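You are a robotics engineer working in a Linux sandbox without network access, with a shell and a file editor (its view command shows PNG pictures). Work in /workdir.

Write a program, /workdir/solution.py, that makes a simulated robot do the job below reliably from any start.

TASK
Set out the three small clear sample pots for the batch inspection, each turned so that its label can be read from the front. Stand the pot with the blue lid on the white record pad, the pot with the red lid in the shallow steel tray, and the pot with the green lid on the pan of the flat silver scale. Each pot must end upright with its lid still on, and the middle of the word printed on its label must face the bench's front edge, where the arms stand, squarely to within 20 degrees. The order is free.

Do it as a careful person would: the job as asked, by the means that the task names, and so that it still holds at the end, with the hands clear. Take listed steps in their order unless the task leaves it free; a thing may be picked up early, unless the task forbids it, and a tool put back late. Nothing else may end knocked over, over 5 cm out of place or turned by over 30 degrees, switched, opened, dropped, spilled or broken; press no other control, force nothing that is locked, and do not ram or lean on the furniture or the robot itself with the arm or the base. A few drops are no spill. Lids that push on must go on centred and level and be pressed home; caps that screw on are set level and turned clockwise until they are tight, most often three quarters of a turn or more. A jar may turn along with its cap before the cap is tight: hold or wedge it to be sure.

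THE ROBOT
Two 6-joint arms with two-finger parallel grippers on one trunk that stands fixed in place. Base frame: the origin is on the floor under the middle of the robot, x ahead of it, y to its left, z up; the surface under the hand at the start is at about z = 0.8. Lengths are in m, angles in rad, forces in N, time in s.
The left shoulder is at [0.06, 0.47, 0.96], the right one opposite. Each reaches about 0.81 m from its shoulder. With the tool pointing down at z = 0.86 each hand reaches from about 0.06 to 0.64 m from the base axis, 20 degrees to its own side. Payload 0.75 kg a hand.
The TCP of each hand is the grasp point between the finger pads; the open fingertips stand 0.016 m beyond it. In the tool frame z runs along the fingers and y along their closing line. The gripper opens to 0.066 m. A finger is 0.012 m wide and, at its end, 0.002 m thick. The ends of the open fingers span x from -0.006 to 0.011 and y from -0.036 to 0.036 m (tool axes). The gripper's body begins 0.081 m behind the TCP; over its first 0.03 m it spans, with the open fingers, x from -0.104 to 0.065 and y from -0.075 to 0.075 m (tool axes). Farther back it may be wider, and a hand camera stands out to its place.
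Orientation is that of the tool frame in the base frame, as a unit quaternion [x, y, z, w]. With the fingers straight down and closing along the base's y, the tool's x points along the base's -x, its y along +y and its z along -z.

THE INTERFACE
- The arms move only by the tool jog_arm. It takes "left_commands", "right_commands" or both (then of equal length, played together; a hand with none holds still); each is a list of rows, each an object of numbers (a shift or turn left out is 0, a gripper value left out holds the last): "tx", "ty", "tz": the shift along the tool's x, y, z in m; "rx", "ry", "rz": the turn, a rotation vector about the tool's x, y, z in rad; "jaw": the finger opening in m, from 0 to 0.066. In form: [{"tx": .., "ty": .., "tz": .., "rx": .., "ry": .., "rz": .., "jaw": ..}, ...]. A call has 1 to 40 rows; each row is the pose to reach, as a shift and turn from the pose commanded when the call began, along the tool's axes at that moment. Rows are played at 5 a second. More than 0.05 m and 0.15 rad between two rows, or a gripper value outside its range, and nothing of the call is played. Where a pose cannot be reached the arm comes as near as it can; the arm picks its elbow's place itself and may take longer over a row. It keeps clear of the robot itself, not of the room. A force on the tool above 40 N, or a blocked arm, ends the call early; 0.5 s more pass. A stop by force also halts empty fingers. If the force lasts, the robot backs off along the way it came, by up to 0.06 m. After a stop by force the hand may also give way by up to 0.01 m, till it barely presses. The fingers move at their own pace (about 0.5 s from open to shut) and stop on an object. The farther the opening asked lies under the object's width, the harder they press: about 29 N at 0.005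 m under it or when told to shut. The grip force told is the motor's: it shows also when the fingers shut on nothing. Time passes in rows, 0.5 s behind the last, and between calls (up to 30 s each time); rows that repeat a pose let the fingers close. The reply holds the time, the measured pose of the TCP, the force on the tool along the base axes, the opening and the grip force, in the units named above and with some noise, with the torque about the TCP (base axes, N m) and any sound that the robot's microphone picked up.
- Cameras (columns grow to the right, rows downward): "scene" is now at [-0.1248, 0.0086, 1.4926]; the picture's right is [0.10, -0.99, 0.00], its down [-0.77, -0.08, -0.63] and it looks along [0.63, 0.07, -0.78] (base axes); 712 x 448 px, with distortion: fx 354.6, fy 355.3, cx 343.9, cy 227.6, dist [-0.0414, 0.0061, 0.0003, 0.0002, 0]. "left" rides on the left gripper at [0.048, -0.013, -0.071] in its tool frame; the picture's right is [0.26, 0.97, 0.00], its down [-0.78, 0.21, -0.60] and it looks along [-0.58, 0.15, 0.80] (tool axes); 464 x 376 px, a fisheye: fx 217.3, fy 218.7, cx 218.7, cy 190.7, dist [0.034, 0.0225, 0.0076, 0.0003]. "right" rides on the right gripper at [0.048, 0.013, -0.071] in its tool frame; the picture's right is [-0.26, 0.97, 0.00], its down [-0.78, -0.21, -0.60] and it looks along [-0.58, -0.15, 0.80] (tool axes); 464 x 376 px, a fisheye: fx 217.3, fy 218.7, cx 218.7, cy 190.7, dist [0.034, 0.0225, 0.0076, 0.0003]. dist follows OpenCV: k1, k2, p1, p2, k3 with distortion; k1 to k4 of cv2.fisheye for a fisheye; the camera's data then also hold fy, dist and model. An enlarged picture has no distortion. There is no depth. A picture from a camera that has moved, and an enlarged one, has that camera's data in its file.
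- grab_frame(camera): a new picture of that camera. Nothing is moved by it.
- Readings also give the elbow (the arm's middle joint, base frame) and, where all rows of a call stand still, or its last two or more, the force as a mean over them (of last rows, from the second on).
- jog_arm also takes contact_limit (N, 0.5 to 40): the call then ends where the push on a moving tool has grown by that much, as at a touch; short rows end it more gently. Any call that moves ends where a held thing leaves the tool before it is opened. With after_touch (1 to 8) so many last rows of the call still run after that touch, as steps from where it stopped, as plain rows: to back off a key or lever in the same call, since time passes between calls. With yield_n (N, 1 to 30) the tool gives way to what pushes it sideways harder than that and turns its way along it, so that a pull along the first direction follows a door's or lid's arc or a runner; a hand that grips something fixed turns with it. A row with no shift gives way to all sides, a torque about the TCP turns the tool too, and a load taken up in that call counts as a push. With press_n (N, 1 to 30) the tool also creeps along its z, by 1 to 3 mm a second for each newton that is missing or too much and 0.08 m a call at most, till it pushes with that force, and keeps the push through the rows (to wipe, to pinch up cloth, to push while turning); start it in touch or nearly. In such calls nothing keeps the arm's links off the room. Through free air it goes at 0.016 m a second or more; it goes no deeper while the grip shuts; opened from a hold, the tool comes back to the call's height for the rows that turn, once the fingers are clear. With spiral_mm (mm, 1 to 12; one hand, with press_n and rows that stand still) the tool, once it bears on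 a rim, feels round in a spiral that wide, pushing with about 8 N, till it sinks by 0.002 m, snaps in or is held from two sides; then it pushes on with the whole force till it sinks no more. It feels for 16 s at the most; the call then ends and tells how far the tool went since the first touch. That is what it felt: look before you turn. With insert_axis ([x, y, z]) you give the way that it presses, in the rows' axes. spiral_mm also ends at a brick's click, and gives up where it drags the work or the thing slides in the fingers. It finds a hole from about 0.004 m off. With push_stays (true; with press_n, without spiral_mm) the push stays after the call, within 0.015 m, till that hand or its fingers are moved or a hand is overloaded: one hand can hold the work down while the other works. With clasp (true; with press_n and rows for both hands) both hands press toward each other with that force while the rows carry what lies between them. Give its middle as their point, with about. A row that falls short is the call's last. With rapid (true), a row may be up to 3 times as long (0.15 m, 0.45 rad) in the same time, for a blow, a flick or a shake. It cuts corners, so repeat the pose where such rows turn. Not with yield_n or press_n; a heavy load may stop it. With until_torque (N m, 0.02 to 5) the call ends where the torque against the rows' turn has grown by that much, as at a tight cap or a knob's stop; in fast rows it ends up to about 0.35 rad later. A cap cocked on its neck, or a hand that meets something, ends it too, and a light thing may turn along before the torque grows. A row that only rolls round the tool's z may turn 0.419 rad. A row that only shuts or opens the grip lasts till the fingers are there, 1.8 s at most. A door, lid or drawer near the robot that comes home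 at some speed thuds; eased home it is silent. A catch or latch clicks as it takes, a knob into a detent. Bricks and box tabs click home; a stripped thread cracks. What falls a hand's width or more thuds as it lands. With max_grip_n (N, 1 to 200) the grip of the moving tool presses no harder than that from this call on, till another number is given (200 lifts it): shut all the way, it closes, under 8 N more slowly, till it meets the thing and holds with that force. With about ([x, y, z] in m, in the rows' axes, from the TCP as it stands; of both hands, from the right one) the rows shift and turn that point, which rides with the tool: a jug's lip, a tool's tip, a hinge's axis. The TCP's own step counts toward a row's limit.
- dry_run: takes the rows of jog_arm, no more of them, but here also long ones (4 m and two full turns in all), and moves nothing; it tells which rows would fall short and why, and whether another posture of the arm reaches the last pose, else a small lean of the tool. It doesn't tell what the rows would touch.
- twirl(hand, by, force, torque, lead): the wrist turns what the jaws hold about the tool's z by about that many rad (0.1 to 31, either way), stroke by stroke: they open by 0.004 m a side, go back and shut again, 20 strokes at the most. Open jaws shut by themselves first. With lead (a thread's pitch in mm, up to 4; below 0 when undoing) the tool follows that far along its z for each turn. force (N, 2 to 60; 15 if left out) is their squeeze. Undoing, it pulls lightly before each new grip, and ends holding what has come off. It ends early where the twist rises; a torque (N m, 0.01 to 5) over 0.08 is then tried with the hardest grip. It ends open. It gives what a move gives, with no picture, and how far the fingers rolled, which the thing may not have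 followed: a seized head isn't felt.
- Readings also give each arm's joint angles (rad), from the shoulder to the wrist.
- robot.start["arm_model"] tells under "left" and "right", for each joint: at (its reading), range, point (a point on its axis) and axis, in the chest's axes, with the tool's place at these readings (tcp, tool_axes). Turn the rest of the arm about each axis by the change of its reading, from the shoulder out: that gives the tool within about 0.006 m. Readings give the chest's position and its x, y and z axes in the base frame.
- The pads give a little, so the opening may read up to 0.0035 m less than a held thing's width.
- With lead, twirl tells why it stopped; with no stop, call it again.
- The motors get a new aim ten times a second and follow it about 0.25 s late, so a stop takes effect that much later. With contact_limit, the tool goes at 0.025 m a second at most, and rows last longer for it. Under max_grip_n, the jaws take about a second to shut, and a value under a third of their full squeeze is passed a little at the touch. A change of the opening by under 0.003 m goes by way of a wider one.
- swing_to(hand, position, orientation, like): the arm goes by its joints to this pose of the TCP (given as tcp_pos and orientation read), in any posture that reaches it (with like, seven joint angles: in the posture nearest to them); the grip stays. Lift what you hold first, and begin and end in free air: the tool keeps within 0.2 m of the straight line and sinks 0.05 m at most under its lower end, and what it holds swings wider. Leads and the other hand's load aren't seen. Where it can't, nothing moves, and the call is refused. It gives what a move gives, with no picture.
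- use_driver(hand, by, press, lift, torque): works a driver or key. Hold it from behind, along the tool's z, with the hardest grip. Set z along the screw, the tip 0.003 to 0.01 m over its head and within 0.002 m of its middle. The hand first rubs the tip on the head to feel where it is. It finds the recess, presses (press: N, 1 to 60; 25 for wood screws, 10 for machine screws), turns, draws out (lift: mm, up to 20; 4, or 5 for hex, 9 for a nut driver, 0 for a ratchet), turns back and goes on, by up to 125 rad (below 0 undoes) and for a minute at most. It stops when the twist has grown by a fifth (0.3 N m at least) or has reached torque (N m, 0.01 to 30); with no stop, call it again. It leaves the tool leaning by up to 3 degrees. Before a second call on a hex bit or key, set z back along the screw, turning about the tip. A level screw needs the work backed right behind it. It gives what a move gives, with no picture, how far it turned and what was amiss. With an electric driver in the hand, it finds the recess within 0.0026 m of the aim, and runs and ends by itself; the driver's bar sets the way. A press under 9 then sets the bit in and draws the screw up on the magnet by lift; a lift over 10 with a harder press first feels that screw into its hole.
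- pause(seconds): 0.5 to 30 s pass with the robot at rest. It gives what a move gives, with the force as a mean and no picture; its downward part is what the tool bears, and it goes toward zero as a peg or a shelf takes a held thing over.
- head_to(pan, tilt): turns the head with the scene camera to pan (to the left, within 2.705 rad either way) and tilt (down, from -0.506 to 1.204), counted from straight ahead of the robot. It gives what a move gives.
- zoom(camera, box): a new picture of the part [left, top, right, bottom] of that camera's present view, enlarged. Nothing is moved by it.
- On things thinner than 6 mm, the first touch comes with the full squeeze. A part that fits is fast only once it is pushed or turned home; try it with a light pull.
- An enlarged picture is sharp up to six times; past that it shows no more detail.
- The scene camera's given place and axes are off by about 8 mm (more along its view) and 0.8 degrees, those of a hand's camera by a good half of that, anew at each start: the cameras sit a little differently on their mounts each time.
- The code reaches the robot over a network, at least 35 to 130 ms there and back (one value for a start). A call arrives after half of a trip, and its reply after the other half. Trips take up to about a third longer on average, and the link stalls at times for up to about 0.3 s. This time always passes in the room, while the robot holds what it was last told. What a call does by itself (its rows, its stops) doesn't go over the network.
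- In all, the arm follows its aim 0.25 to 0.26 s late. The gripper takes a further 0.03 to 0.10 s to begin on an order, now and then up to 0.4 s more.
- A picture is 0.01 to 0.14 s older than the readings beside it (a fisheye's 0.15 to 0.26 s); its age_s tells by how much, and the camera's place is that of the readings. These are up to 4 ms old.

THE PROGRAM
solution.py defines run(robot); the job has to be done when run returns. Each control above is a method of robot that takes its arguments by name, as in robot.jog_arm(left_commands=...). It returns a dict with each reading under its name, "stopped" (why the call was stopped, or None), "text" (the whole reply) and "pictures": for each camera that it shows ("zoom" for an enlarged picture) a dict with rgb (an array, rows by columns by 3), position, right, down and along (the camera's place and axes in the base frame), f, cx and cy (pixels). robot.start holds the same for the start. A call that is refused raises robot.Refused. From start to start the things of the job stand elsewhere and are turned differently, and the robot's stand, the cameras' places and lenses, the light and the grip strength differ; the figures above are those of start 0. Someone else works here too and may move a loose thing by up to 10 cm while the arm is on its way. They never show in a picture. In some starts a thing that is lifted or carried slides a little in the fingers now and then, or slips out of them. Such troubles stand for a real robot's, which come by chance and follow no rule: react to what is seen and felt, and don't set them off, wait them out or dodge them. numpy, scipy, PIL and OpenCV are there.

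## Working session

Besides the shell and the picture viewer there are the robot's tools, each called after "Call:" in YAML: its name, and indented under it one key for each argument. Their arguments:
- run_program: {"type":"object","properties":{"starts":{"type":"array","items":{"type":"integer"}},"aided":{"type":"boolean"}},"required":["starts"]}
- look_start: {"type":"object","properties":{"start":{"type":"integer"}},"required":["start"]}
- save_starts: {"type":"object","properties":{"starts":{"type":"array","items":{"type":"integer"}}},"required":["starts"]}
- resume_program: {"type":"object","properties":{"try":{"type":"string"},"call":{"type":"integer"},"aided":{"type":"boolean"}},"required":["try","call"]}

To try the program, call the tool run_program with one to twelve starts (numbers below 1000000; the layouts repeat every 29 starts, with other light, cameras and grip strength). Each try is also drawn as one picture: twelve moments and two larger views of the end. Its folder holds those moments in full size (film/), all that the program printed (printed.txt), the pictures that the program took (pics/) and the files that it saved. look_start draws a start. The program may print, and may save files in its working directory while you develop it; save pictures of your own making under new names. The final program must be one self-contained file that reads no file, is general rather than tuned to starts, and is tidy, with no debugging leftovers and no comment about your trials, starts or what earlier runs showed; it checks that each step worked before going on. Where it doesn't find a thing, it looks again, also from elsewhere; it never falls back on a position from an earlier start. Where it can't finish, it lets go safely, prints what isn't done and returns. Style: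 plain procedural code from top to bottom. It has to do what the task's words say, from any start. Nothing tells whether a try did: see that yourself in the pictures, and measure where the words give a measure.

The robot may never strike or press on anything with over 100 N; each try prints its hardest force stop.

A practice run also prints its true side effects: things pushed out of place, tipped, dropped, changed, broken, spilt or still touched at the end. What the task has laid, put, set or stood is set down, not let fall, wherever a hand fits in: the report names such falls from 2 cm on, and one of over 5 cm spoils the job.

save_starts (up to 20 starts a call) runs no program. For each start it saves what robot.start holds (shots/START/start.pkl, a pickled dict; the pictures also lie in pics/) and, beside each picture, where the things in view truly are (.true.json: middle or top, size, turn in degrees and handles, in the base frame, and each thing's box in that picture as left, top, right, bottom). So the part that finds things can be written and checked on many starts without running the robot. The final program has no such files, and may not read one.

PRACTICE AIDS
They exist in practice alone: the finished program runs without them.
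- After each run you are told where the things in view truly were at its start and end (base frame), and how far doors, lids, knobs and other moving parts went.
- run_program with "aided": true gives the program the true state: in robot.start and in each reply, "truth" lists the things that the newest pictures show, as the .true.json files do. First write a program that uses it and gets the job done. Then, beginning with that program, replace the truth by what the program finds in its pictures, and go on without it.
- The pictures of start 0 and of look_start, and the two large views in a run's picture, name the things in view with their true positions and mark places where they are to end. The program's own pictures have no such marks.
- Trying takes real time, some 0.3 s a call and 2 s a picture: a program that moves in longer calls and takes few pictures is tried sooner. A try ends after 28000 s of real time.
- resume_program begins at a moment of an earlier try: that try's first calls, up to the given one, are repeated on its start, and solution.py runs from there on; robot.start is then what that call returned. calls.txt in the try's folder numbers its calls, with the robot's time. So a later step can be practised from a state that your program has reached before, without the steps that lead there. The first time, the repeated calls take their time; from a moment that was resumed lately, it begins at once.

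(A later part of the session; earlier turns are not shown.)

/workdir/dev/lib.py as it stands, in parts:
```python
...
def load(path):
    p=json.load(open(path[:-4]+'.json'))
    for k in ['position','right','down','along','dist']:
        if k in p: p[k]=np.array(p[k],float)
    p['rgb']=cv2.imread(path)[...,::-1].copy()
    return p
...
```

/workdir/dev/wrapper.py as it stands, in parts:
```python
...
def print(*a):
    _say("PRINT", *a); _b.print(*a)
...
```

Call:
run_program:
  starts: [300,301,302,303,305,308,309,310]

```text
start 300: the program ran to its end; ended at 382 s after 272 calls; force stops 0; side effects: none; picture: runs/017_start300/film.png
truly, at the start (base frame, m): retain pot middle [0.48, 0.15, 0.841], turned -35.0 degrees; batch record pad middle [0.338, 0.12, 0.804], turned 101.0 degrees; reject pot middle [0.52, -0.04, 0.841], turned -145.0 degrees; steel tray middle [0.358, -0.098, 0.809], turned -5.0 degrees; quality sample pot middle [0.575, -0.157, 0.841], turned -35.0 degrees; check scale pan top [0.388, -0.26, 0.818], turned -90.0 degrees; blue pot lid middle [0.48, 0.15, 0.879], turned -35.0 degrees; red pot lid middle [0.52, -0.04, 0.879], turned -145.0 degrees; check scale middle [0.37, -0.26, 0.809], turned -90.0 degrees; check scale tare button middle [0.284, -0.315, 0.819], slid to -0.0 (shut 0.0, open 0.002); green capped syringe middle [0.575, 0.17, 0.837], turned -90.0 degrees; grey capped syringe middle [0.575, 0.195, 0.837], turned -90.0 degrees; blue sample rack middle [0.575, 0.22, 0.817], turned -90.0 degrees; green pot lid middle [0.575, -0.157, 0.879], turned -35.0 degrees
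truly, at the end (base frame, m): retain pot middle [0.333, 0.122, 0.849], turned -87.0 degrees; batch record pad middle [0.339, 0.119, 0.804], turned 101.0 degrees; reject pot middle [0.352, -0.092, 0.845], turned -89.0 degrees; steel tray middle [0.358, -0.098, 0.809], turned -5.0 degrees; quality sample pot middle [0.386, -0.256, 0.859], turned -90.0 degrees; check scale pan top [0.388, -0.26, 0.818], turned -90.0 degrees; row lifter switch middle [0.312, -0.695, 0.888], turned to 45.0 degrees (shut -45.0, open 45.0); check scale tare button middle [0.284, -0.315, 0.819], slid to -0.0 (shut 0.0, open 0.002); green pot lid middle [0.386, -0.256, 0.897], turned -90.0 degrees; red emergency stop button middle [0.407, -0.695, 0.907], slid to 0.0 (shut 0.0, open 0.007); check scale middle [0.37, -0.26, 0.809], turned -90.0 degrees; nest stops switch middle [0.312, -0.785, 0.888], turned to -45.0 degrees (shut -45.0, open 45.0); pre-inked stamp middle [0.435, 0.67, 0.833], turned -84.0 degrees; green start button middle [0.53, 0.618, 0.86], slid to -0.0 (shut 0.0, open 0.004); blue reset button middle [0.405, -0.785, 0.885], slid to -0.0 (shut 0.0, open 0.004); blue pot lid middle [0.333, 0.122, 0.887], turned -87.0 degrees
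truly, parts that move: check scale tare button slides from 0 (shut) to 2 (open) mm: -0 at the start, -0 to -0 on the way, -0 at the end; leak tester lid turns from 0 (shut) to 105 (open) degrees: -0 at the start, -0 to -0 on the way, -0 at the end; row lifter switch turns from -45 (shut) to 45 (open) degrees: 45 at the start, 45 to 45 on the way, 45 at the end; red emergency stop button slides from 0 (shut) to 7 (open) mm: 0 at the start, 0 to 0 on the way, 0 at the end; nest stops switch turns from -45 (shut) to 45 (open) degrees: -45 at the start, -45 to -45 on the way, -45 at the end; blue reset button slides from 0 (shut) to 4 (open) mm: -0 at the start, -0 to -0 on the way, -0 at the end; green start button slides from 0 (shut) to 4 (open) mm: -0 at the start, -0 to -0 on the way, -0 at the end; front conveyor belt slides from -1 (shut) to 1 (open) mm: 0 at the start, 0 to 0 on the way, 0 at the end
stress mode pots
transfers: 7

start 301: the program ran to its end; ended at 398 s after 299 calls; force stops 1, the hardest at 40 N; side effects: none; picture: runs/017_start301/film.png
truly, at the start (base frame, m): retain pot middle [0.53, 0.15, 0.841], turned -35.0 degrees; batch record pad middle [0.333, 0.14, 0.804], turned -95.0 degrees; reject pot middle [0.57, -0.04, 0.841], turned -145.0 degrees; steel tray middle [0.383, -0.042, 0.809], turned 175.0 degrees; quality sample pot middle [0.625, -0.157, 0.841], turned -35.0 degrees; check scale pan top [0.438, -0.26, 0.818], turned -90.0 degrees; pre-inked stamp middle [0.485, 0.67, 0.833], turned -84.0 degrees; check scale middle [0.42, -0.26, 0.809], turned -90.0 degrees; check scale tare button middle [0.334, -0.315, 0.819], slid to -0.0 (shut 0.0, open 0.002); green start button middle [0.58, 0.618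, 0.86], slid to -0.0 (shut 0.0, open 0.004); leak tester lid middle [0.626, 0.69, 0.914], turned to -0.0 degrees (shut 0.0, open 105.0); red pot lid middle [0.57, -0.04, 0.879], turned -145.0 degrees; top left drawer middle [0.443, 0.737, 0.668], slid to 0.0 (shut 0.0, open 0.36); green pot lid middle [0.625, -0.157, 0.879], turned -35.0 degrees; blue pot lid middle [0.53, 0.15, 0.879], turned -35.0 degrees; sponge middle [0.68, 0.83, 0.816]
truly, at the end (base frame, m): retain pot middle [0.336, 0.139, 0.849], turned -89.0 degrees; batch record pad middle [0.335, 0.138, 0.804], turned -95.0 degrees; reject pot middle [0.382, -0.048, 0.845], turned -91.0 degrees; steel tray middle [0.383, -0.042, 0.809], turned 175.0 degrees; quality sample pot middle [0.439, -0.258, 0.859], turned -94.0 degrees; check scale pan top [0.438, -0.26, 0.818], turned -90.0 degrees; row lifter switch middle [0.362, -0.695, 0.888], turned to 45.0 degrees (shut -45.0, open 45.0); check scale tare button middle [0.334, -0.315, 0.819], slid to -0.0 (shut 0.0, open 0.002); green pot lid middle [0.439, -0.258, 0.897], turned -94.0 degrees; red emergency stop button middle [0.457, -0.695, 0.907], slid to 0.0 (shut 0.0, open 0.007); check scale middle [0.42, -0.26, 0.809], turned -90.0 degrees; nest stops switch middle [0.362, -0.785, 0.888], turned to -45.0 degrees (shut -45.0, open 45.0); blue pot lid middle [0.336, 0.139, 0.887], turned -89.0 degrees; pre-inked stamp middle [0.485, 0.67, 0.833], turned -84.0 degrees; green start button middle [0.58, 0.618, 0.86], slid to -0.0 (shut 0.0, open 0.004)
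truly, parts that move: check scale tare button slides from 0 (shut) to 2 (open) mm: -0 at the start, -0 to -0 on the way, -0 at the end; green start button slides from 0 (shut) to 4 (open) mm: -0 at the start, -0 to -0 on the way, -0 at the end; leak tester lid turns from 0 (shut) to 105 (open) degrees: -0 at the start, -0 to -0 on the way, -0 at the end; top left drawer slides from 0 (shut) to 360 (open) mm: 0 at the start, 0 to 0 on the way, 0 at the end; row lifter switch turns from -45 (shut) to 45 (open) degrees: 45 at the start, 45 to 45 on the way, 45 at the end; red emergency stop button slides from 0 (shut) to 7 (open) mm: 0 at the start, 0 to 0 on the way, 0 at the end; nest stops switch turns from -45 (shut) to 45 (open) degrees: -45 at the start, -45 to -45 on the way, -45 at the end; blue reset button slides from 0 (shut) to 4 (open) mm: -0 at the start, -0 to -0 on the way, -0 at the end
stress mode pots
transfers: 8

start 302: the program ran to its end; ended at 425 s after 323 calls; force stops 0; side effects: none; picture: runs/017_start302/film.png
truly, at the start (base frame, m): retain pot middle [0.53, 0.2, 0.841], turned -35.0 degrees; batch record pad middle [0.321, 0.205, 0.804], turned -94.0 degrees; reject pot middle [0.57, 0.01, 0.841], turned -145.0 degrees; steel tray middle [0.355, -0.011, 0.809], turned 118.0 degrees; quality sample pot middle [0.625, -0.107, 0.841], turned -35.0 degrees; check scale pan top [0.438, -0.21, 0.818], turned -90.0 degrees; blue pot lid middle [0.53, 0.2, 0.879], turned -35.0 degrees; red pot lid middle [0.57, 0.01, 0.879], turned -145.0 degrees; green capped syringe middle [0.625, 0.22, 0.837], turned -90.0 degrees; grey capped syringe middle [0.625, 0.245, 0.837], turned -90.0 degrees; check scale tare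 button middle [0.334, -0.265, 0.819], slid to -0.0 (shut 0.0, open 0.002); check scale middle [0.42, -0.21, 0.809], turned -90.0 degrees; blue sample rack middle [0.625, 0.27, 0.817], turned -90.0 degrees; green pot lid middle [0.625, -0.107, 0.879], turned -35.0 degrees
truly, at the end (base frame, m): retain pot middle [0.308, 0.201, 0.849], turned -88.0 degrees; batch record pad middle [0.321, 0.205, 0.804], turned -94.0 degrees; reject pot middle [0.356, -0.01, 0.845], turned -88.0 degrees; steel tray middle [0.355, -0.011, 0.809], turned 118.0 degrees; quality sample pot middle [0.431, -0.211, 0.859], turned -91.0 degrees; row lifter switch middle [0.362, -0.645, 0.888], turned to 45.0 degrees (shut -45.0, open 45.0); red emergency stop button middle [0.457, -0.645, 0.907], slid to 0.0 (shut 0.0, open 0.007); blue pot lid middle [0.308, 0.201, 0.887], turned -88.0 degrees; check scale tare button middle [0.334, -0.265, 0.819], slid to -0.0 (shut 0.0, open 0.002); nest stops switch middle [0.362, -0.735, 0.888], turned to -45.0 degrees (shut -45.0, open 45.0); green pot lid middle [0.431, -0.211, 0.897], turned -91.0 degrees; blue reset button middle [0.455, -0.735, 0.885], slid to -0.0 (shut 0.0, open 0.004); check scale middle [0.42, -0.21, 0.809], turned -90.0 degrees; front belt switch middle [0.362, -0.825, 0.888], turned to 0.0 degrees (shut -50.0, open 50.0); pre-inked stamp middle [0.485, 0.72, 0.833], turned -84.0 degrees; green start button middle [0.58, 0.668, 0.86], slid to -0.0 (shut 0.0, open 0.004)
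truly, parts that move: check scale tare button slides from 0 (shut) to 2 (open) mm: -0 at the start, -0 to -0 on the way, -0 at the end; green start button slides from 0 (shut) to 4 (open) mm: -0 at the start, -0 to -0 on the way, -0 at the end; row lifter switch turns from -45 (shut) to 45 (open) degrees: 45 at the start, 45 to 45 on the way, 45 at the end; red emergency stop button slides from 0 (shut) to 7 (open) mm: 0 at the start, 0 to 0 on the way, 0 at the end; nest stops switch turns from -45 (shut) to 45 (open) degrees: -45 at the start, -45 to -45 on the way, -45 at the end; front belt switch turns from -50 (shut) to 50 (open) degrees: 0 at the start, 0 to 0 on the way, 0 at the end; blue reset button slides from 0 (shut) to 4 (open) mm: -0 at the start, -0 to -0 on the way, -0 at the end; front conveyor belt slides from -1 (shut) to 1 (open) mm: 0 at the start, 0 to 0 on the way, 0 at the end
stress mode pots
transfers: 8

start 303: the program ran to its end; ended at 342 s after 263 calls; force stops 0; side effects: none; picture: runs/017_start303/film.png
truly, at the start (base frame, m): retain pot middle [0.48, 0.15, 0.841], turned -35.0 degrees; batch record pad middle [0.363, 0.249, 0.804], turned -87.0 degrees; reject pot middle [0.52, -0.04, 0.841], turned -145.0 degrees; steel tray middle [0.343, -0.058, 0.809], turned 76.0 degrees; quality sample pot middle [0.575, -0.157, 0.841], turned -35.0 degrees; check scale pan top [0.388, -0.26, 0.818], turned -90.0 degrees; blue pot lid middle [0.48, 0.15, 0.879], turned -35.0 degrees; check scale middle [0.37, -0.26, 0.809], turned -90.0 degrees; check scale tare button middle [0.284, -0.315, 0.819], slid to -0.0 (shut 0.0, open 0.002); red pot lid middle [0.52, -0.04, 0.879], turned -145.0 degrees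; green pot lid middle [0.575, -0.157, 0.879], turned -35.0 degrees; green capped syringe middle [0.575, 0.17, 0.837], turned -90.0 degrees; grey capped syringe middle [0.575, 0.195, 0.837], turned -90.0 degrees; blue sample rack middle [0.575, 0.22, 0.817], turned -90.0 degrees
truly, at the end (base frame, m): retain pot middle [0.365, 0.251, 0.849], turned -91.0 degrees; batch record pad middle [0.364, 0.248, 0.804], turned -87.0 degrees; reject pot middle [0.332, -0.056, 0.845], turned -91.0 degrees; steel tray middle [0.343, -0.058, 0.809], turned 76.0 degrees; quality sample pot middle [0.389, -0.259, 0.859], turned -89.0 degrees; check scale pan top [0.388, -0.26, 0.818], turned -90.0 degrees; check scale tare button middle [0.284, -0.315, 0.819], slid to -0.0 (shut 0.0, open 0.002); row lifter switch middle [0.312, -0.695, 0.888], turned to 45.0 degrees (shut -45.0, open 45.0); green pot lid middle [0.389, -0.259, 0.897], turned -89.0 degrees; blue pot lid middle [0.365, 0.251, 0.887], turned -91.0 degrees; red emergency stop button middle [0.407, -0.695, 0.907], slid to 0.0 (shut 0.0, open 0.007); check scale middle [0.37, -0.26, 0.809], turned -90.0 degrees; pre-inked stamp middle [0.435, 0.67, 0.833], turned -84.0 degrees; nest stops switch middle [0.312, -0.785, 0.888], turned to -45.0 degrees (shut -45.0, open 45.0); green start button middle [0.53, 0.618, 0.86], slid to -0.0 (shut 0.0, open 0.004); blue reset button middle [0.405, -0.785, 0.885], slid to -0.0 (shut 0.0, open 0.004)
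truly, parts that move: check scale tare button slides from 0 (shut) to 2 (open) mm: -0 at the start, -0 to -0 on the way, -0 at the end; green start button slides from 0 (shut) to 4 (open) mm: -0 at the start, -0 to -0 on the way, -0 at the end; leak tester lid turns from 0 (shut) to 105 (open) degrees: -0 at the start, -0 to -0 on the way, -0 at the end; row lifter switch turns from -45 (shut) to 45 (open) degrees: 45 at the start, 45 to 45 on the way, 45 at the end; red emergency stop button slides from 0 (shut) to 7 (open) mm: 0 at the start, 0 to 0 on the way, 0 at the end; nest stops switch turns from -45 (shut) to 45 (open) degrees: -45 at the start, -45 to -45 on the way, -45 at the end; blue reset button slides from 0 (shut) to 4 (open) mm: -0 at the start, -0 to -0 on the way, -0 at the end; front conveyor belt slides from -1 (shut) to 1 (open) mm: 0 at the start, 0 to 0 on the way, 0 at the end
stress mode pots
transfers: 7

start 305: the program ran to its end; ended at 350 s after 256 calls; force stops 0; side effects: none; picture: runs/017_start305/film.png
truly, at the start (base frame, m): retain pot middle [0.48, 0.1, 0.841], turned -35.0 degrees; batch record pad middle [0.369, 0.23, 0.804], turned 166.0 degrees; reject pot middle [0.52, -0.09, 0.841], turned -145.0 degrees; steel tray middle [0.319, -0.106, 0.809], turned 83.0 degrees; quality sample pot middle [0.575, -0.207, 0.841], turned -35.0 degrees; check scale pan top [0.388, -0.31, 0.818], turned -90.0 degrees; blue pot lid middle [0.48, 0.1, 0.879], turned -35.0 degrees; check scale middle [0.37, -0.31, 0.809], turned -90.0 degrees; red pot lid middle [0.52, -0.09, 0.879], turned -145.0 degrees; check scale tare button middle [0.284, -0.365, 0.819], slid to -0.0 (shut 0.0, open 0.002);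 green pot lid middle [0.575, -0.207, 0.879], turned -35.0 degrees; green capped syringe middle [0.575, 0.12, 0.837], turned -90.0 degrees; grey capped syringe middle [0.575, 0.145, 0.837], turned -90.0 degrees; blue sample rack middle [0.575, 0.17, 0.817], turned -90.0 degrees; syringe middle [0.733, 0.102, 0.884], turned -90.0 degrees; syringe middle [0.733, -0.277, 0.884], turned -90.0 degrees
truly, at the end (base frame, m): retain pot middle [0.369, 0.228, 0.849], turned -91.0 degrees; batch record pad middle [0.371, 0.229, 0.804], turned 166.0 degrees; reject pot middle [0.319, -0.103, 0.845], turned -82.0 degrees; steel tray middle [0.319, -0.106, 0.809], turned 83.0 degrees; quality sample pot middle [0.387, -0.307, 0.859], turned -91.0 degrees; check scale pan top [0.388, -0.31, 0.818], turned -90.0 degrees; green pot lid middle [0.387, -0.307, 0.897], turned -91.0 degrees; check scale tare button middle [0.284, -0.365, 0.819], slid to -0.0 (shut 0.0, open 0.002); blue pot lid middle [0.369, 0.228, 0.887], turned -91.0 degrees; check scale middle [0.37, -0.31, 0.809], turned -90.0 degrees; row lifter switch middle [0.312, -0.745, 0.888], turned to 45.0 degrees (shut -45.0, open 45.0); pre-inked stamp middle [0.435, 0.62, 0.833], turned -84.0 degrees; red emergency stop button middle [0.407, -0.745, 0.907], slid to 0.0 (shut 0.0, open 0.007); green start button middle [0.53, 0.568, 0.86], slid to -0.0 (shut 0.0, open 0.004); leak tester lid middle [0.576, 0.64, 0.914], turned to -0.0 degrees (shut 0.0, open 105.0); red pot lid middle [0.319, -0.103, 0.883], turned -82.0 degrees
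truly, parts that move: check scale tare button slides from 0 (shut) to 2 (open) mm: -0 at the start, -0 to -0 on the way, -0 at the end; green start button slides from 0 (shut) to 4 (open) mm: -0 at the start, -0 to -0 on the way, -0 at the end; row lifter switch turns from -45 (shut) to 45 (open) degrees: 45 at the start, 45 to 45 on the way, 45 at the end; red emergency stop button slides from 0 (shut) to 7 (open) mm: 0 at the start, 0 to 0 on the way, 0 at the end; nest stops switch turns from -45 (shut) to 45 (open) degrees: -45 at the start, -45 to -45 on the way, -45 at the end; blue reset button slides from 0 (shut) to 4 (open) mm: -0 at the start, -0 to -0 on the way, -0 at the end; leak tester lid turns from 0 (shut) to 105 (open) degrees: -0 at the start, -0 to -0 on the way, -0 at the end; front conveyor belt slides from -1 (shut) to 1 (open) mm: 0 at the start, 0 to 0 on the way, 0 at the end
stress mode pots
transfers: 7

start 308: the program ran to its end; ended at 366 s after 276 calls; force stops 0; side effects: none; picture: runs/017_start308/film.png
truly, at the start (base frame, m): retain pot middle [0.53, 0.15, 0.841], turned -35.0 degrees; batch record pad middle [0.393, 0.28, 0.804], turned -167.0 degrees; reject pot middle [0.57, -0.04, 0.841], turned -145.0 degrees; steel tray middle [0.399, 0.016, 0.809], turned -76.0 degrees; quality sample pot middle [0.625, -0.157, 0.841], turned -35.0 degrees; check scale pan top [0.438, -0.26, 0.818], turned -90.0 degrees; blue pot lid middle [0.53, 0.15, 0.879], turned -35.0 degrees; red pot lid middle [0.57, -0.04, 0.879], turned -145.0 degrees; check scale tare button middle [0.334, -0.315, 0.819], slid to -0.0 (shut 0.0, open 0.002); check scale middle [0.42, -0.26, 0.809], turned -90.0 degrees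; green capped syringe middle [0.625, 0.17, 0.837], turned -90.0 degrees; grey capped syringe middle [0.625, 0.195, 0.837], turned -90.0 degrees; blue sample rack middle [0.625, 0.22, 0.817], turned -90.0 degrees; green pot lid middle [0.625, -0.157, 0.879], turned -35.0 degrees
truly, at the end (base frame, m): retain pot middle [0.391, 0.278, 0.849], turned -87.0 degrees; batch record pad middle [0.395, 0.279, 0.804], turned -167.0 degrees; reject pot middle [0.404, 0.011, 0.845], turned -90.0 degrees; steel tray middle [0.399, 0.016, 0.809], turned -77.0 degrees; quality sample pot middle [0.433, -0.257, 0.859], turned -90.0 degrees; check scale pan top [0.438, -0.26, 0.818], turned -90.0 degrees; blue pot lid middle [0.391, 0.278, 0.887], turned -87.0 degrees; row lifter switch middle [0.362, -0.695, 0.888], turned to 45.0 degrees (shut -45.0, open 45.0); check scale tare button middle [0.334, -0.315, 0.819], slid to -0.0 (shut 0.0, open 0.002); green pot lid middle [0.433, -0.257, 0.897], turned -90.0 degrees; red emergency stop button middle [0.457, -0.695, 0.907], slid to 0.0 (shut 0.0, open 0.007); nest stops switch middle [0.362, -0.785, 0.888], turned to -45.0 degrees (shut -45.0, open 45.0); check scale middle [0.42, -0.26, 0.809], turned -90.0 degrees; pre-inked stamp middle [0.485, 0.67, 0.833], turned -84.0 degrees; green start button middle [0.58, 0.618, 0.86], slid to -0.0 (shut 0.0, open 0.004)
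truly, parts that move: check scale tare button slides from 0 (shut) to 2 (open) mm: -0 at the start, -0 to -0 on the way, -0 at the end; row lifter switch turns from -45 (shut) to 45 (open) degrees: 45 at the start, 45 to 45 on the way, 45 at the end; nest stops switch turns from -45 (shut) to 45 (open) degrees: -45 at the start, -45 to -45 on the way, -45 at the end; red emergency stop button slides from 0 (shut) to 7 (open) mm: 0 at the start, 0 to 0 on the way, 0 at the end; green start button slides from 0 (shut) to 4 (open) mm: -0 at the start, -0 to -0 on the way, -0 at the end; front conveyor belt slides from -1 (shut) to 1 (open) mm: 0 at the start, 0 to 0 on the way, 0 at the end; blue reset button slides from 0 (shut) to 4 (open) mm: -0 at the start, -0 to -0 on the way, -0 at the end
stress mode pots
transfers: 7

start 309: the program ran to its end; ended at 340 s after 268 calls; force stops 0; side effects: none; picture: runs/017_start309/film.png
truly, at the start (base frame, m): retain pot middle [0.48, 0.2, 0.841], turned -35.0 degrees; batch record pad middle [0.304, 0.199, 0.804], turned 13.0 degrees; reject pot middle [0.52, 0.01, 0.841], turned -145.0 degrees; steel tray middle [0.323, -0.026, 0.809], turned -165.0 degrees; quality sample pot middle [0.575, -0.107, 0.841], turned -35.0 degrees; check scale pan top [0.388, -0.21, 0.818], turned -90.0 degrees; blue pot lid middle [0.48, 0.2, 0.879], turned -35.0 degrees; red pot lid middle [0.52, 0.01, 0.879], turned -145.0 degrees; check scale middle [0.37, -0.21, 0.809], turned -90.0 degrees; green capped syringe middle [0.575, 0.22, 0.837], turned -90.0 degrees; grey capped syringe middle [0.575, 0.245, 0.837], turned -90.0 degrees; check scale tare button middle [0.284, -0.265, 0.819], slid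 to -0.0 (shut 0.0, open 0.002); blue sample rack middle [0.575, 0.27, 0.817], turned -90.0 degrees; green pot lid middle [0.575, -0.107, 0.879], turned -35.0 degrees; front left syringe nest middle [0.826, 0.124, 0.906], turned -90.0 degrees
truly, at the end (base frame, m): retain pot middle [0.311, 0.199, 0.849], turned -91.0 degrees; batch record pad middle [0.305, 0.198, 0.804], turned 14.0 degrees; reject pot middle [0.317, -0.034, 0.845], turned -92.0 degrees; steel tray middle [0.323, -0.026, 0.809], turned -165.0 degrees; quality sample pot middle [0.384, -0.205, 0.859], turned -91.0 degrees; check scale pan top [0.388, -0.21, 0.818], turned -90.0 degrees; row lifter switch middle [0.312, -0.645, 0.888], turned to 45.0 degrees (shut -45.0, open 45.0); red emergency stop button middle [0.407, -0.645, 0.907], slid to 0.0 (shut 0.0, open 0.007); check scale tare button middle [0.284, -0.265, 0.819], slid to -0.0 (shut 0.0, open 0.002); nest stops switch middle [0.312, -0.735, 0.888], turned to -45.0 degrees (shut -45.0, open 45.0); blue pot lid middle [0.311, 0.199, 0.887], turned -91.0 degrees; green pot lid middle [0.384, -0.205, 0.897], turned -91.0 degrees; blue reset button middle [0.405, -0.735, 0.885], slid to -0.0 (shut 0.0, open 0.004); check scale middle [0.37, -0.21, 0.809], turned -90.0 degrees; pre-inked stamp middle [0.435, 0.72, 0.833], turned -84.0 degrees; green start button middle [0.53, 0.668, 0.86], slid to -0.0 (shut 0.0, open 0.004)
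truly, parts that move: check scale tare button slides from 0 (shut) to 2 (open) mm: -0 at the start, -0 to -0 on the way, -0 at the end; green start button slides from 0 (shut) to 4 (open) mm: -0 at the start, -0 to -0 on the way, -0 at the end; row lifter switch turns from -45 (shut) to 45 (open) degrees: 45 at the start, 45 to 45 on the way, 45 at the end; red emergency stop button slides from 0 (shut) to 7 (open) mm: 0 at the start, 0 to 0 on the way, 0 at the end; nest stops switch turns from -45 (shut) to 45 (open) degrees: -45 at the start, -45 to -45 on the way, -45 at the end; blue reset button slides from 0 (shut) to 4 (open) mm: -0 at the start, -0 to -0 on the way, -0 at the end; front belt switch turns from -50 (shut) to 50 (open) degrees: 0 at the start, 0 to 0 on the way, 0 at the end; front conveyor belt slides from -1 (shut) to 1 (open) mm: 0 at the start, 0 to 0 on the way, 0 at the end
stress mode pots
transfers: 7

start 310: the program ran to its end; ended at 350 s after 252 calls; force stops 0; side effects: none; picture: runs/017_start310/film.png
truly, at the start (base frame, m): retain pot middle [0.53, 0.2, 0.841], turned -35.0 degrees; batch record pad middle [0.366, 0.226, 0.804], turned -28.0 degrees; reject pot middle [0.57, 0.01, 0.841], turned -145.0 degrees; steel tray middle [0.341, 0.049, 0.809], turned -177.0 degrees; quality sample pot middle [0.625, -0.107, 0.841], turned -35.0 degrees; check scale pan top [0.438, -0.21, 0.818], turned -90.0 degrees; blue pot lid middle [0.53, 0.2, 0.879], turned -35.0 degrees; check scale tare button middle [0.334, -0.265, 0.819], slid to -0.0 (shut 0.0, open 0.002); check scale middle [0.42, -0.21, 0.809], turned -90.0 degrees; red pot lid middle [0.57, 0.01, 0.879], turned -145.0 degrees; green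 pot lid middle [0.625, -0.107, 0.879], turned -35.0 degrees; green capped syringe middle [0.625, 0.22, 0.837], turned -90.0 degrees; grey capped syringe middle [0.625, 0.245, 0.837], turned -90.0 degrees; blue sample rack middle [0.625, 0.27, 0.817], turned -90.0 degrees
truly, at the end (base frame, m): retain pot middle [0.369, 0.23, 0.849], turned -88.0 degrees; batch record pad middle [0.366, 0.226, 0.804], turned -28.0 degrees; reject pot middle [0.35, 0.049, 0.845], turned -89.0 degrees; steel tray middle [0.341, 0.049, 0.809], turned -177.0 degrees; quality sample pot middle [0.44, -0.21, 0.859], turned -90.0 degrees; check scale pan top [0.438, -0.21, 0.818], turned -90.0 degrees; row lifter switch middle [0.362, -0.645, 0.888], turned to 45.0 degrees (shut -45.0, open 45.0); blue pot lid middle [0.369, 0.23, 0.887], turned -88.0 degrees; check scale tare button middle [0.334, -0.265, 0.819], slid to -0.0 (shut 0.0, open 0.002); nest stops switch middle [0.362, -0.735, 0.888], turned to -45.0 degrees (shut -45.0, open 45.0); green pot lid middle [0.44, -0.21, 0.897], turned -90.0 degrees; blue reset button middle [0.455, -0.735, 0.885], slid to -0.0 (shut 0.0, open 0.004); check scale middle [0.42, -0.21, 0.809], turned -90.0 degrees; front belt switch middle [0.362, -0.825, 0.888], turned to 0.0 degrees (shut -50.0, open 50.0); pre-inked stamp middle [0.485, 0.72, 0.833], turned -84.0 degrees; green start button middle [0.58, 0.668, 0.86], slid to -0.0 (shut 0.0, open 0.004)
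truly, parts that move: check scale tare button slides from 0 (shut) to 2 (open) mm: -0 at the start, -0 to -0 on the way, -0 at the end; green start button slides from 0 (shut) to 4 (open) mm: -0 at the start, -0 to -0 on the way, -0 at the end; row lifter switch turns from -45 (shut) to 45 (open) degrees: 45 at the start, 45 to 45 on the way, 45 at the end; red emergency stop button slides from 0 (shut) to 7 (open) mm: 0 at the start, 0 to 0 on the way, 0 at the end; nest stops switch turns from -45 (shut) to 45 (open) degrees: -45 at the start, -45 to -45 on the way, -45 at the end; blue reset button slides from 0 (shut) to 4 (open) mm: -0 at the start, -0 to -0 on the way, -0 at the end; front belt switch turns from -50 (shut) to 50 (open) degrees: 0 at the start, 0 to 0 on the way, 0 at the end; front conveyor belt slides from -1 (shut) to 1 (open) mm: 0 at the start, 0 to 0 on the way, 0 at the end
stress mode pots
transfers: 7
```

```bash
cd /workdir; python3 dev/rep.py runs/017_start3* | sed 's/\[[0-9]*\] SCRAMBLE [a-z]* //' | cut -c1-200
```

```text
017_start300 lid 0.84 near 0.63 -label 0.01 stripe 0.29 head2 
   [17] blue left L15 [491 212 886] off[-4,20,-1] 16 16 16 down-0 
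   [52] red right L40 detour [-71 71 0] [614 -70 886] off[-1,14,-4] 16 16 16 16 down+4 
   [93] green right L30 [632 -204 886] off[3,19,2] 17 17 10 9 11 down-8 [127] SCRAMBLED head1 
   [142] blue left L15 offNone 
   [156] blue left L15 off[-7,19,-1] 16 15 14 down-2 
   [194] red right L45 off[1,-0,4] 14 14 13 14 down-4 
   [233] green right L25 off[10,-2,0] 16 16 16 16 down+1
017_start301 lid 0.84 near 0.43 -label 0.02 stripe 0.04 head11 
   [18] blue left L15 [446 209 886] off[10,3,0] 16 16 16 down-2 
   [55] red right L50 detour [-50 0 0] [620 8 886] off[10,1,10] 16 16 15 down-12 [85] STOPPED jog_arm stopped in row 4 (right hand): the force on the tool passed its limit at 40 N (the readings are fr
   [96] green right L35 [603 -94 886] off[9,-6,-9] 16 16 15 15 down+0 [126] SCRAMBLED head11 
   [141] blue left L15 offNone 
   [155] blue left L15 off[11,3,0] 16 16 16 down+0 
   [189] red left L50 off[-10,-5,6] 16 16 15 down+1 
   [227] red right L15 off[5,-0,-0] 15 15 14 down+4 
   [260] green right L40 off[8,0,-8] 14 14 13 14 down+1
017_start302 lid 0.80 near 0.72 -label 0.02 stripe 0.31 head-5 
   [17] blue left L30 [623 182 886] off[-4,-16,-9] 15 15 15 8 down+10 
   [55] red left L40 detour [-71 -71 0] [621 109 886] off[-13,-28,13] 15 16 15 14 down-9 
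   [99] green right L55 [644 -2 886] off[-9,-5,-3] 15 14 14 14 down+8 [128] SCRAMBLED head-6 
   [143] blue left L15 offNone 
   [157] blue left L25 detour [-50 0 0] off[-5,-19,7] 17 17 16 16 down-10 
   [200] red left L35 off[1,3,3] 16 17 16 16 down+5 
   [240] red left L15 off[-3,-7,6] 17 16 17 down+0 
   [279] green right L50 off[1,11,10] 18 17 17 17 down-14
017_start303 lid 0.83 near 0.70 -label 0.02 stripe 0.52 head-5 
   [17] blue left L15 [476 89 886] off[-17,2,1] 17 17 17 down-2 
   [53] red right L45 [569 22 886] off[-17,5,-9] 16 16 16 16 down+7 
   [92] green right L25 [518 -102 886] off[-11,2,-5] 16 16 16 16 down+7 [120] SCRAMBLED head-4 
   [135] blue left L15 offNone 
   [149] blue left L15 off[-17,1,1] 17 16 17 down+2 
   [182] red right L45 detour [0 50 0] off[-4,7,6] 15 15 15 14 down-9 
   [222] green right L15 off[12,-6,-0] 15 15 15 15 down-1
017_start305 lid 0.85 near 0.80 -label 0.09 stripe 0.46 head-5 
   [17] blue left L35 [560 41 886] off[-4,12,-0] 17 18 17 17 down-2 
   [55] red right L25 detour [0 50 0] [590 -127 886] off[-11,1,3] 17 17 17 17 down-3 
   [92] green right L20 detour [-35 -35 0] [519 -159 886] off[-11,-2,-2] 18 18 17 down-0 [119] SCRAMBLED head-4 
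   [134] blue left L15 offNone 
   [148] blue left L35 detour [71 -71 0] off[-6,5,-6] 17 17 17 17 down+3 
   [185] red right L25 detour [71 71 0] off[-5,-5,1] 16 16 15 down-2 
   [219] green right L15 off[3,-1,-2] 14 14 14 down+1
017_start308 lid 0.84 near 0.40 -label 0.04 stripe 0.44 head15 
   [17] blue left L15 [431 200 886] off[21,8,-1] 16 16 15 down-1 
   [52] red right L45 [598 -15 886] off[24,-0,8] 15 15 15 14 down-7 
   [90] green right L35 [659 -185 886] off[26,4,1] 16 16 13 14 down-4 [121] SCRAMBLED head16 
   [136] blue left L15 offNone 
   [150] blue left L15 off[20,6,-2] 16 17 16 16 down-1 
   [195] red right L50 off[4,-10,-1] 17 17 16 17 down+12 17 down+12 
   [238] green right L35 off[2,8,-1] 16 15 15 15 down-3
017_start309 lid 0.81 near 0.73 -label 0.02 stripe 0.20 head-6 
   [18] blue left L15 [415 131 886] off[-5,11,-6] 17 12 11 down+3 
   [54] red left L30 [524 76 886] off[-1,17,-10] 15 16 16 down+1 
   [93] green right L25 [580 -200 886] off[-2,2,3] 16 16 16 down-8 [121] SCRAMBLED head-6 
   [136] blue left L15 offNone 
   [150] blue left L15 off[-4,12,-5] 16 15 15 down-1 
   [188] red left L20 off[0,-0,-6] 17 17 17 16 down+1 
   [228] green right L20 off[-0,-11,-2] 14 14 13 13 down+4
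017_start310 lid 0.80 near 0.74 -label 0.03 stripe 0.40 head23 
   [17] blue left L15 [464 157 886] off[18,-3,2] 14 15 14 down-2 
   [50] red right L40 detour [-35 -35 0] [508 -55 886] off[10,7,8] 16 16 15 down-8 
   [89] green right L35 [616 -187 886] off[18,3,3] 16 16 16 down+2 [116] SCRAMBLED head22 
   [131] blue left L15 offNone 
   [145] blue left L15 off[17,-4,3] 14 14 14 down-1 
   [179] red right L25 off[-1,9,5] 15 15 15 down+0 
   [218] green right L30 off[3,-0,3] 16 16 15 down-1
```

```bash
cd /workdir; python3 - <<'EOF'
import pickle,numpy as np
L=pickle.load(open('runs/017_start301/log.pkl','rb'))
for i in range(66,89):
    n,kw,r=L[i]
    if n in('jog_arm','swing_to'): print(i+1,n,len(kw.get('right_commands',[])),np.round(r['right_tcp_pos'],4),r['right_force'],r['right_finger_gap'],(r['stopped'] or '')[:300])
import glob
mx=[]
for d in sorted(glob.glob('runs/01[267]_start*')):
    L=pickle.load(open(d+'/log.pkl','rb'))
    mx.append(max(np.linalg.norm(r[h+'_force']) for n,kw,r in L if 'left_force' in r for h in('left','right')))
print(np.round(mx))
EOF
```

```text
67 jog_arm 5 [ 0.5754 -0.0542  0.8886] [19.2, 10.9, 0.7] 0.0486 
69 jog_arm 6 [ 0.5774 -0.054   0.9227] [0.5, -0.4, -7.6] 0.0486 
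71 jog_arm 17 [0.6225 0.0041 0.9199] [-27.6, -27.0, -2.8] 0.0486 
74 jog_arm 5 [0.6212 0.0031 0.8922] [6.1, 5.9, 5.9] 0.0486 
75 jog_arm 2 [0.6212 0.0031 0.8875] [7.1, 6.6, 4.8] 0.0486 
76 jog_arm 2 [0.6211 0.0028 0.8843] [5.3, 5.1, 6.3] 0.0486 
77 jog_arm 2 [0.6211 0.0031 0.879 ] [1.9, 1.2, 5.7] 0.0486 
78 jog_arm 2 [0.6216 0.0036 0.8789] [-10.3, -9.6, 6.1] 0.0486 
79 jog_arm 2 [0.6228 0.0042 0.8789] [1.1, 1.6, 7.0] 0.0486 
80 jog_arm 2 [0.6233 0.0042 0.8788] [10.5, 9.7, 9.8] 0.0486 
81 jog_arm 2 [0.6239 0.0044 0.8781] [9.1, 8.8, 11.0] 0.0486 
82 jog_arm 2 [0.6244 0.0048 0.8781] [2.4, 3.2, 11.0] 0.0486 
83 jog_arm 2 [0.6246 0.005  0.878 ] [8.6, 8.8, 5.0] 0.0486 
84 jog_arm 4 [0.624  0.0044 0.8761] [6.6, 5.7, 3.6] 0.0656 
85 jog_arm 12 [ 0.6184 -0.0015  0.8769] [-16.2, -14.9, 3.5] 0.0656 stopped in row 4 (right hand): the force on the tool passed its limit at 40 N (the readings are from after the stop); the commanded pose is now the measured one
86 jog_arm 9 [6.1860e-01 7.0000e-04 1.0049e+00] [-9.3, -8.0, -0.7] 0.0656 
87 swing_to 0 [ 0.2567 -0.47    1.0831] [11.3, 1.5, 6.9] 0.0656 
[22. 29. 29. 23. 21. 26. 21. 21. 23. 29. 24. 22. 24. 29. 22. 22. 23. 27.
 30. 39. 36. 29. 30. 36. 30. 30.]
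```

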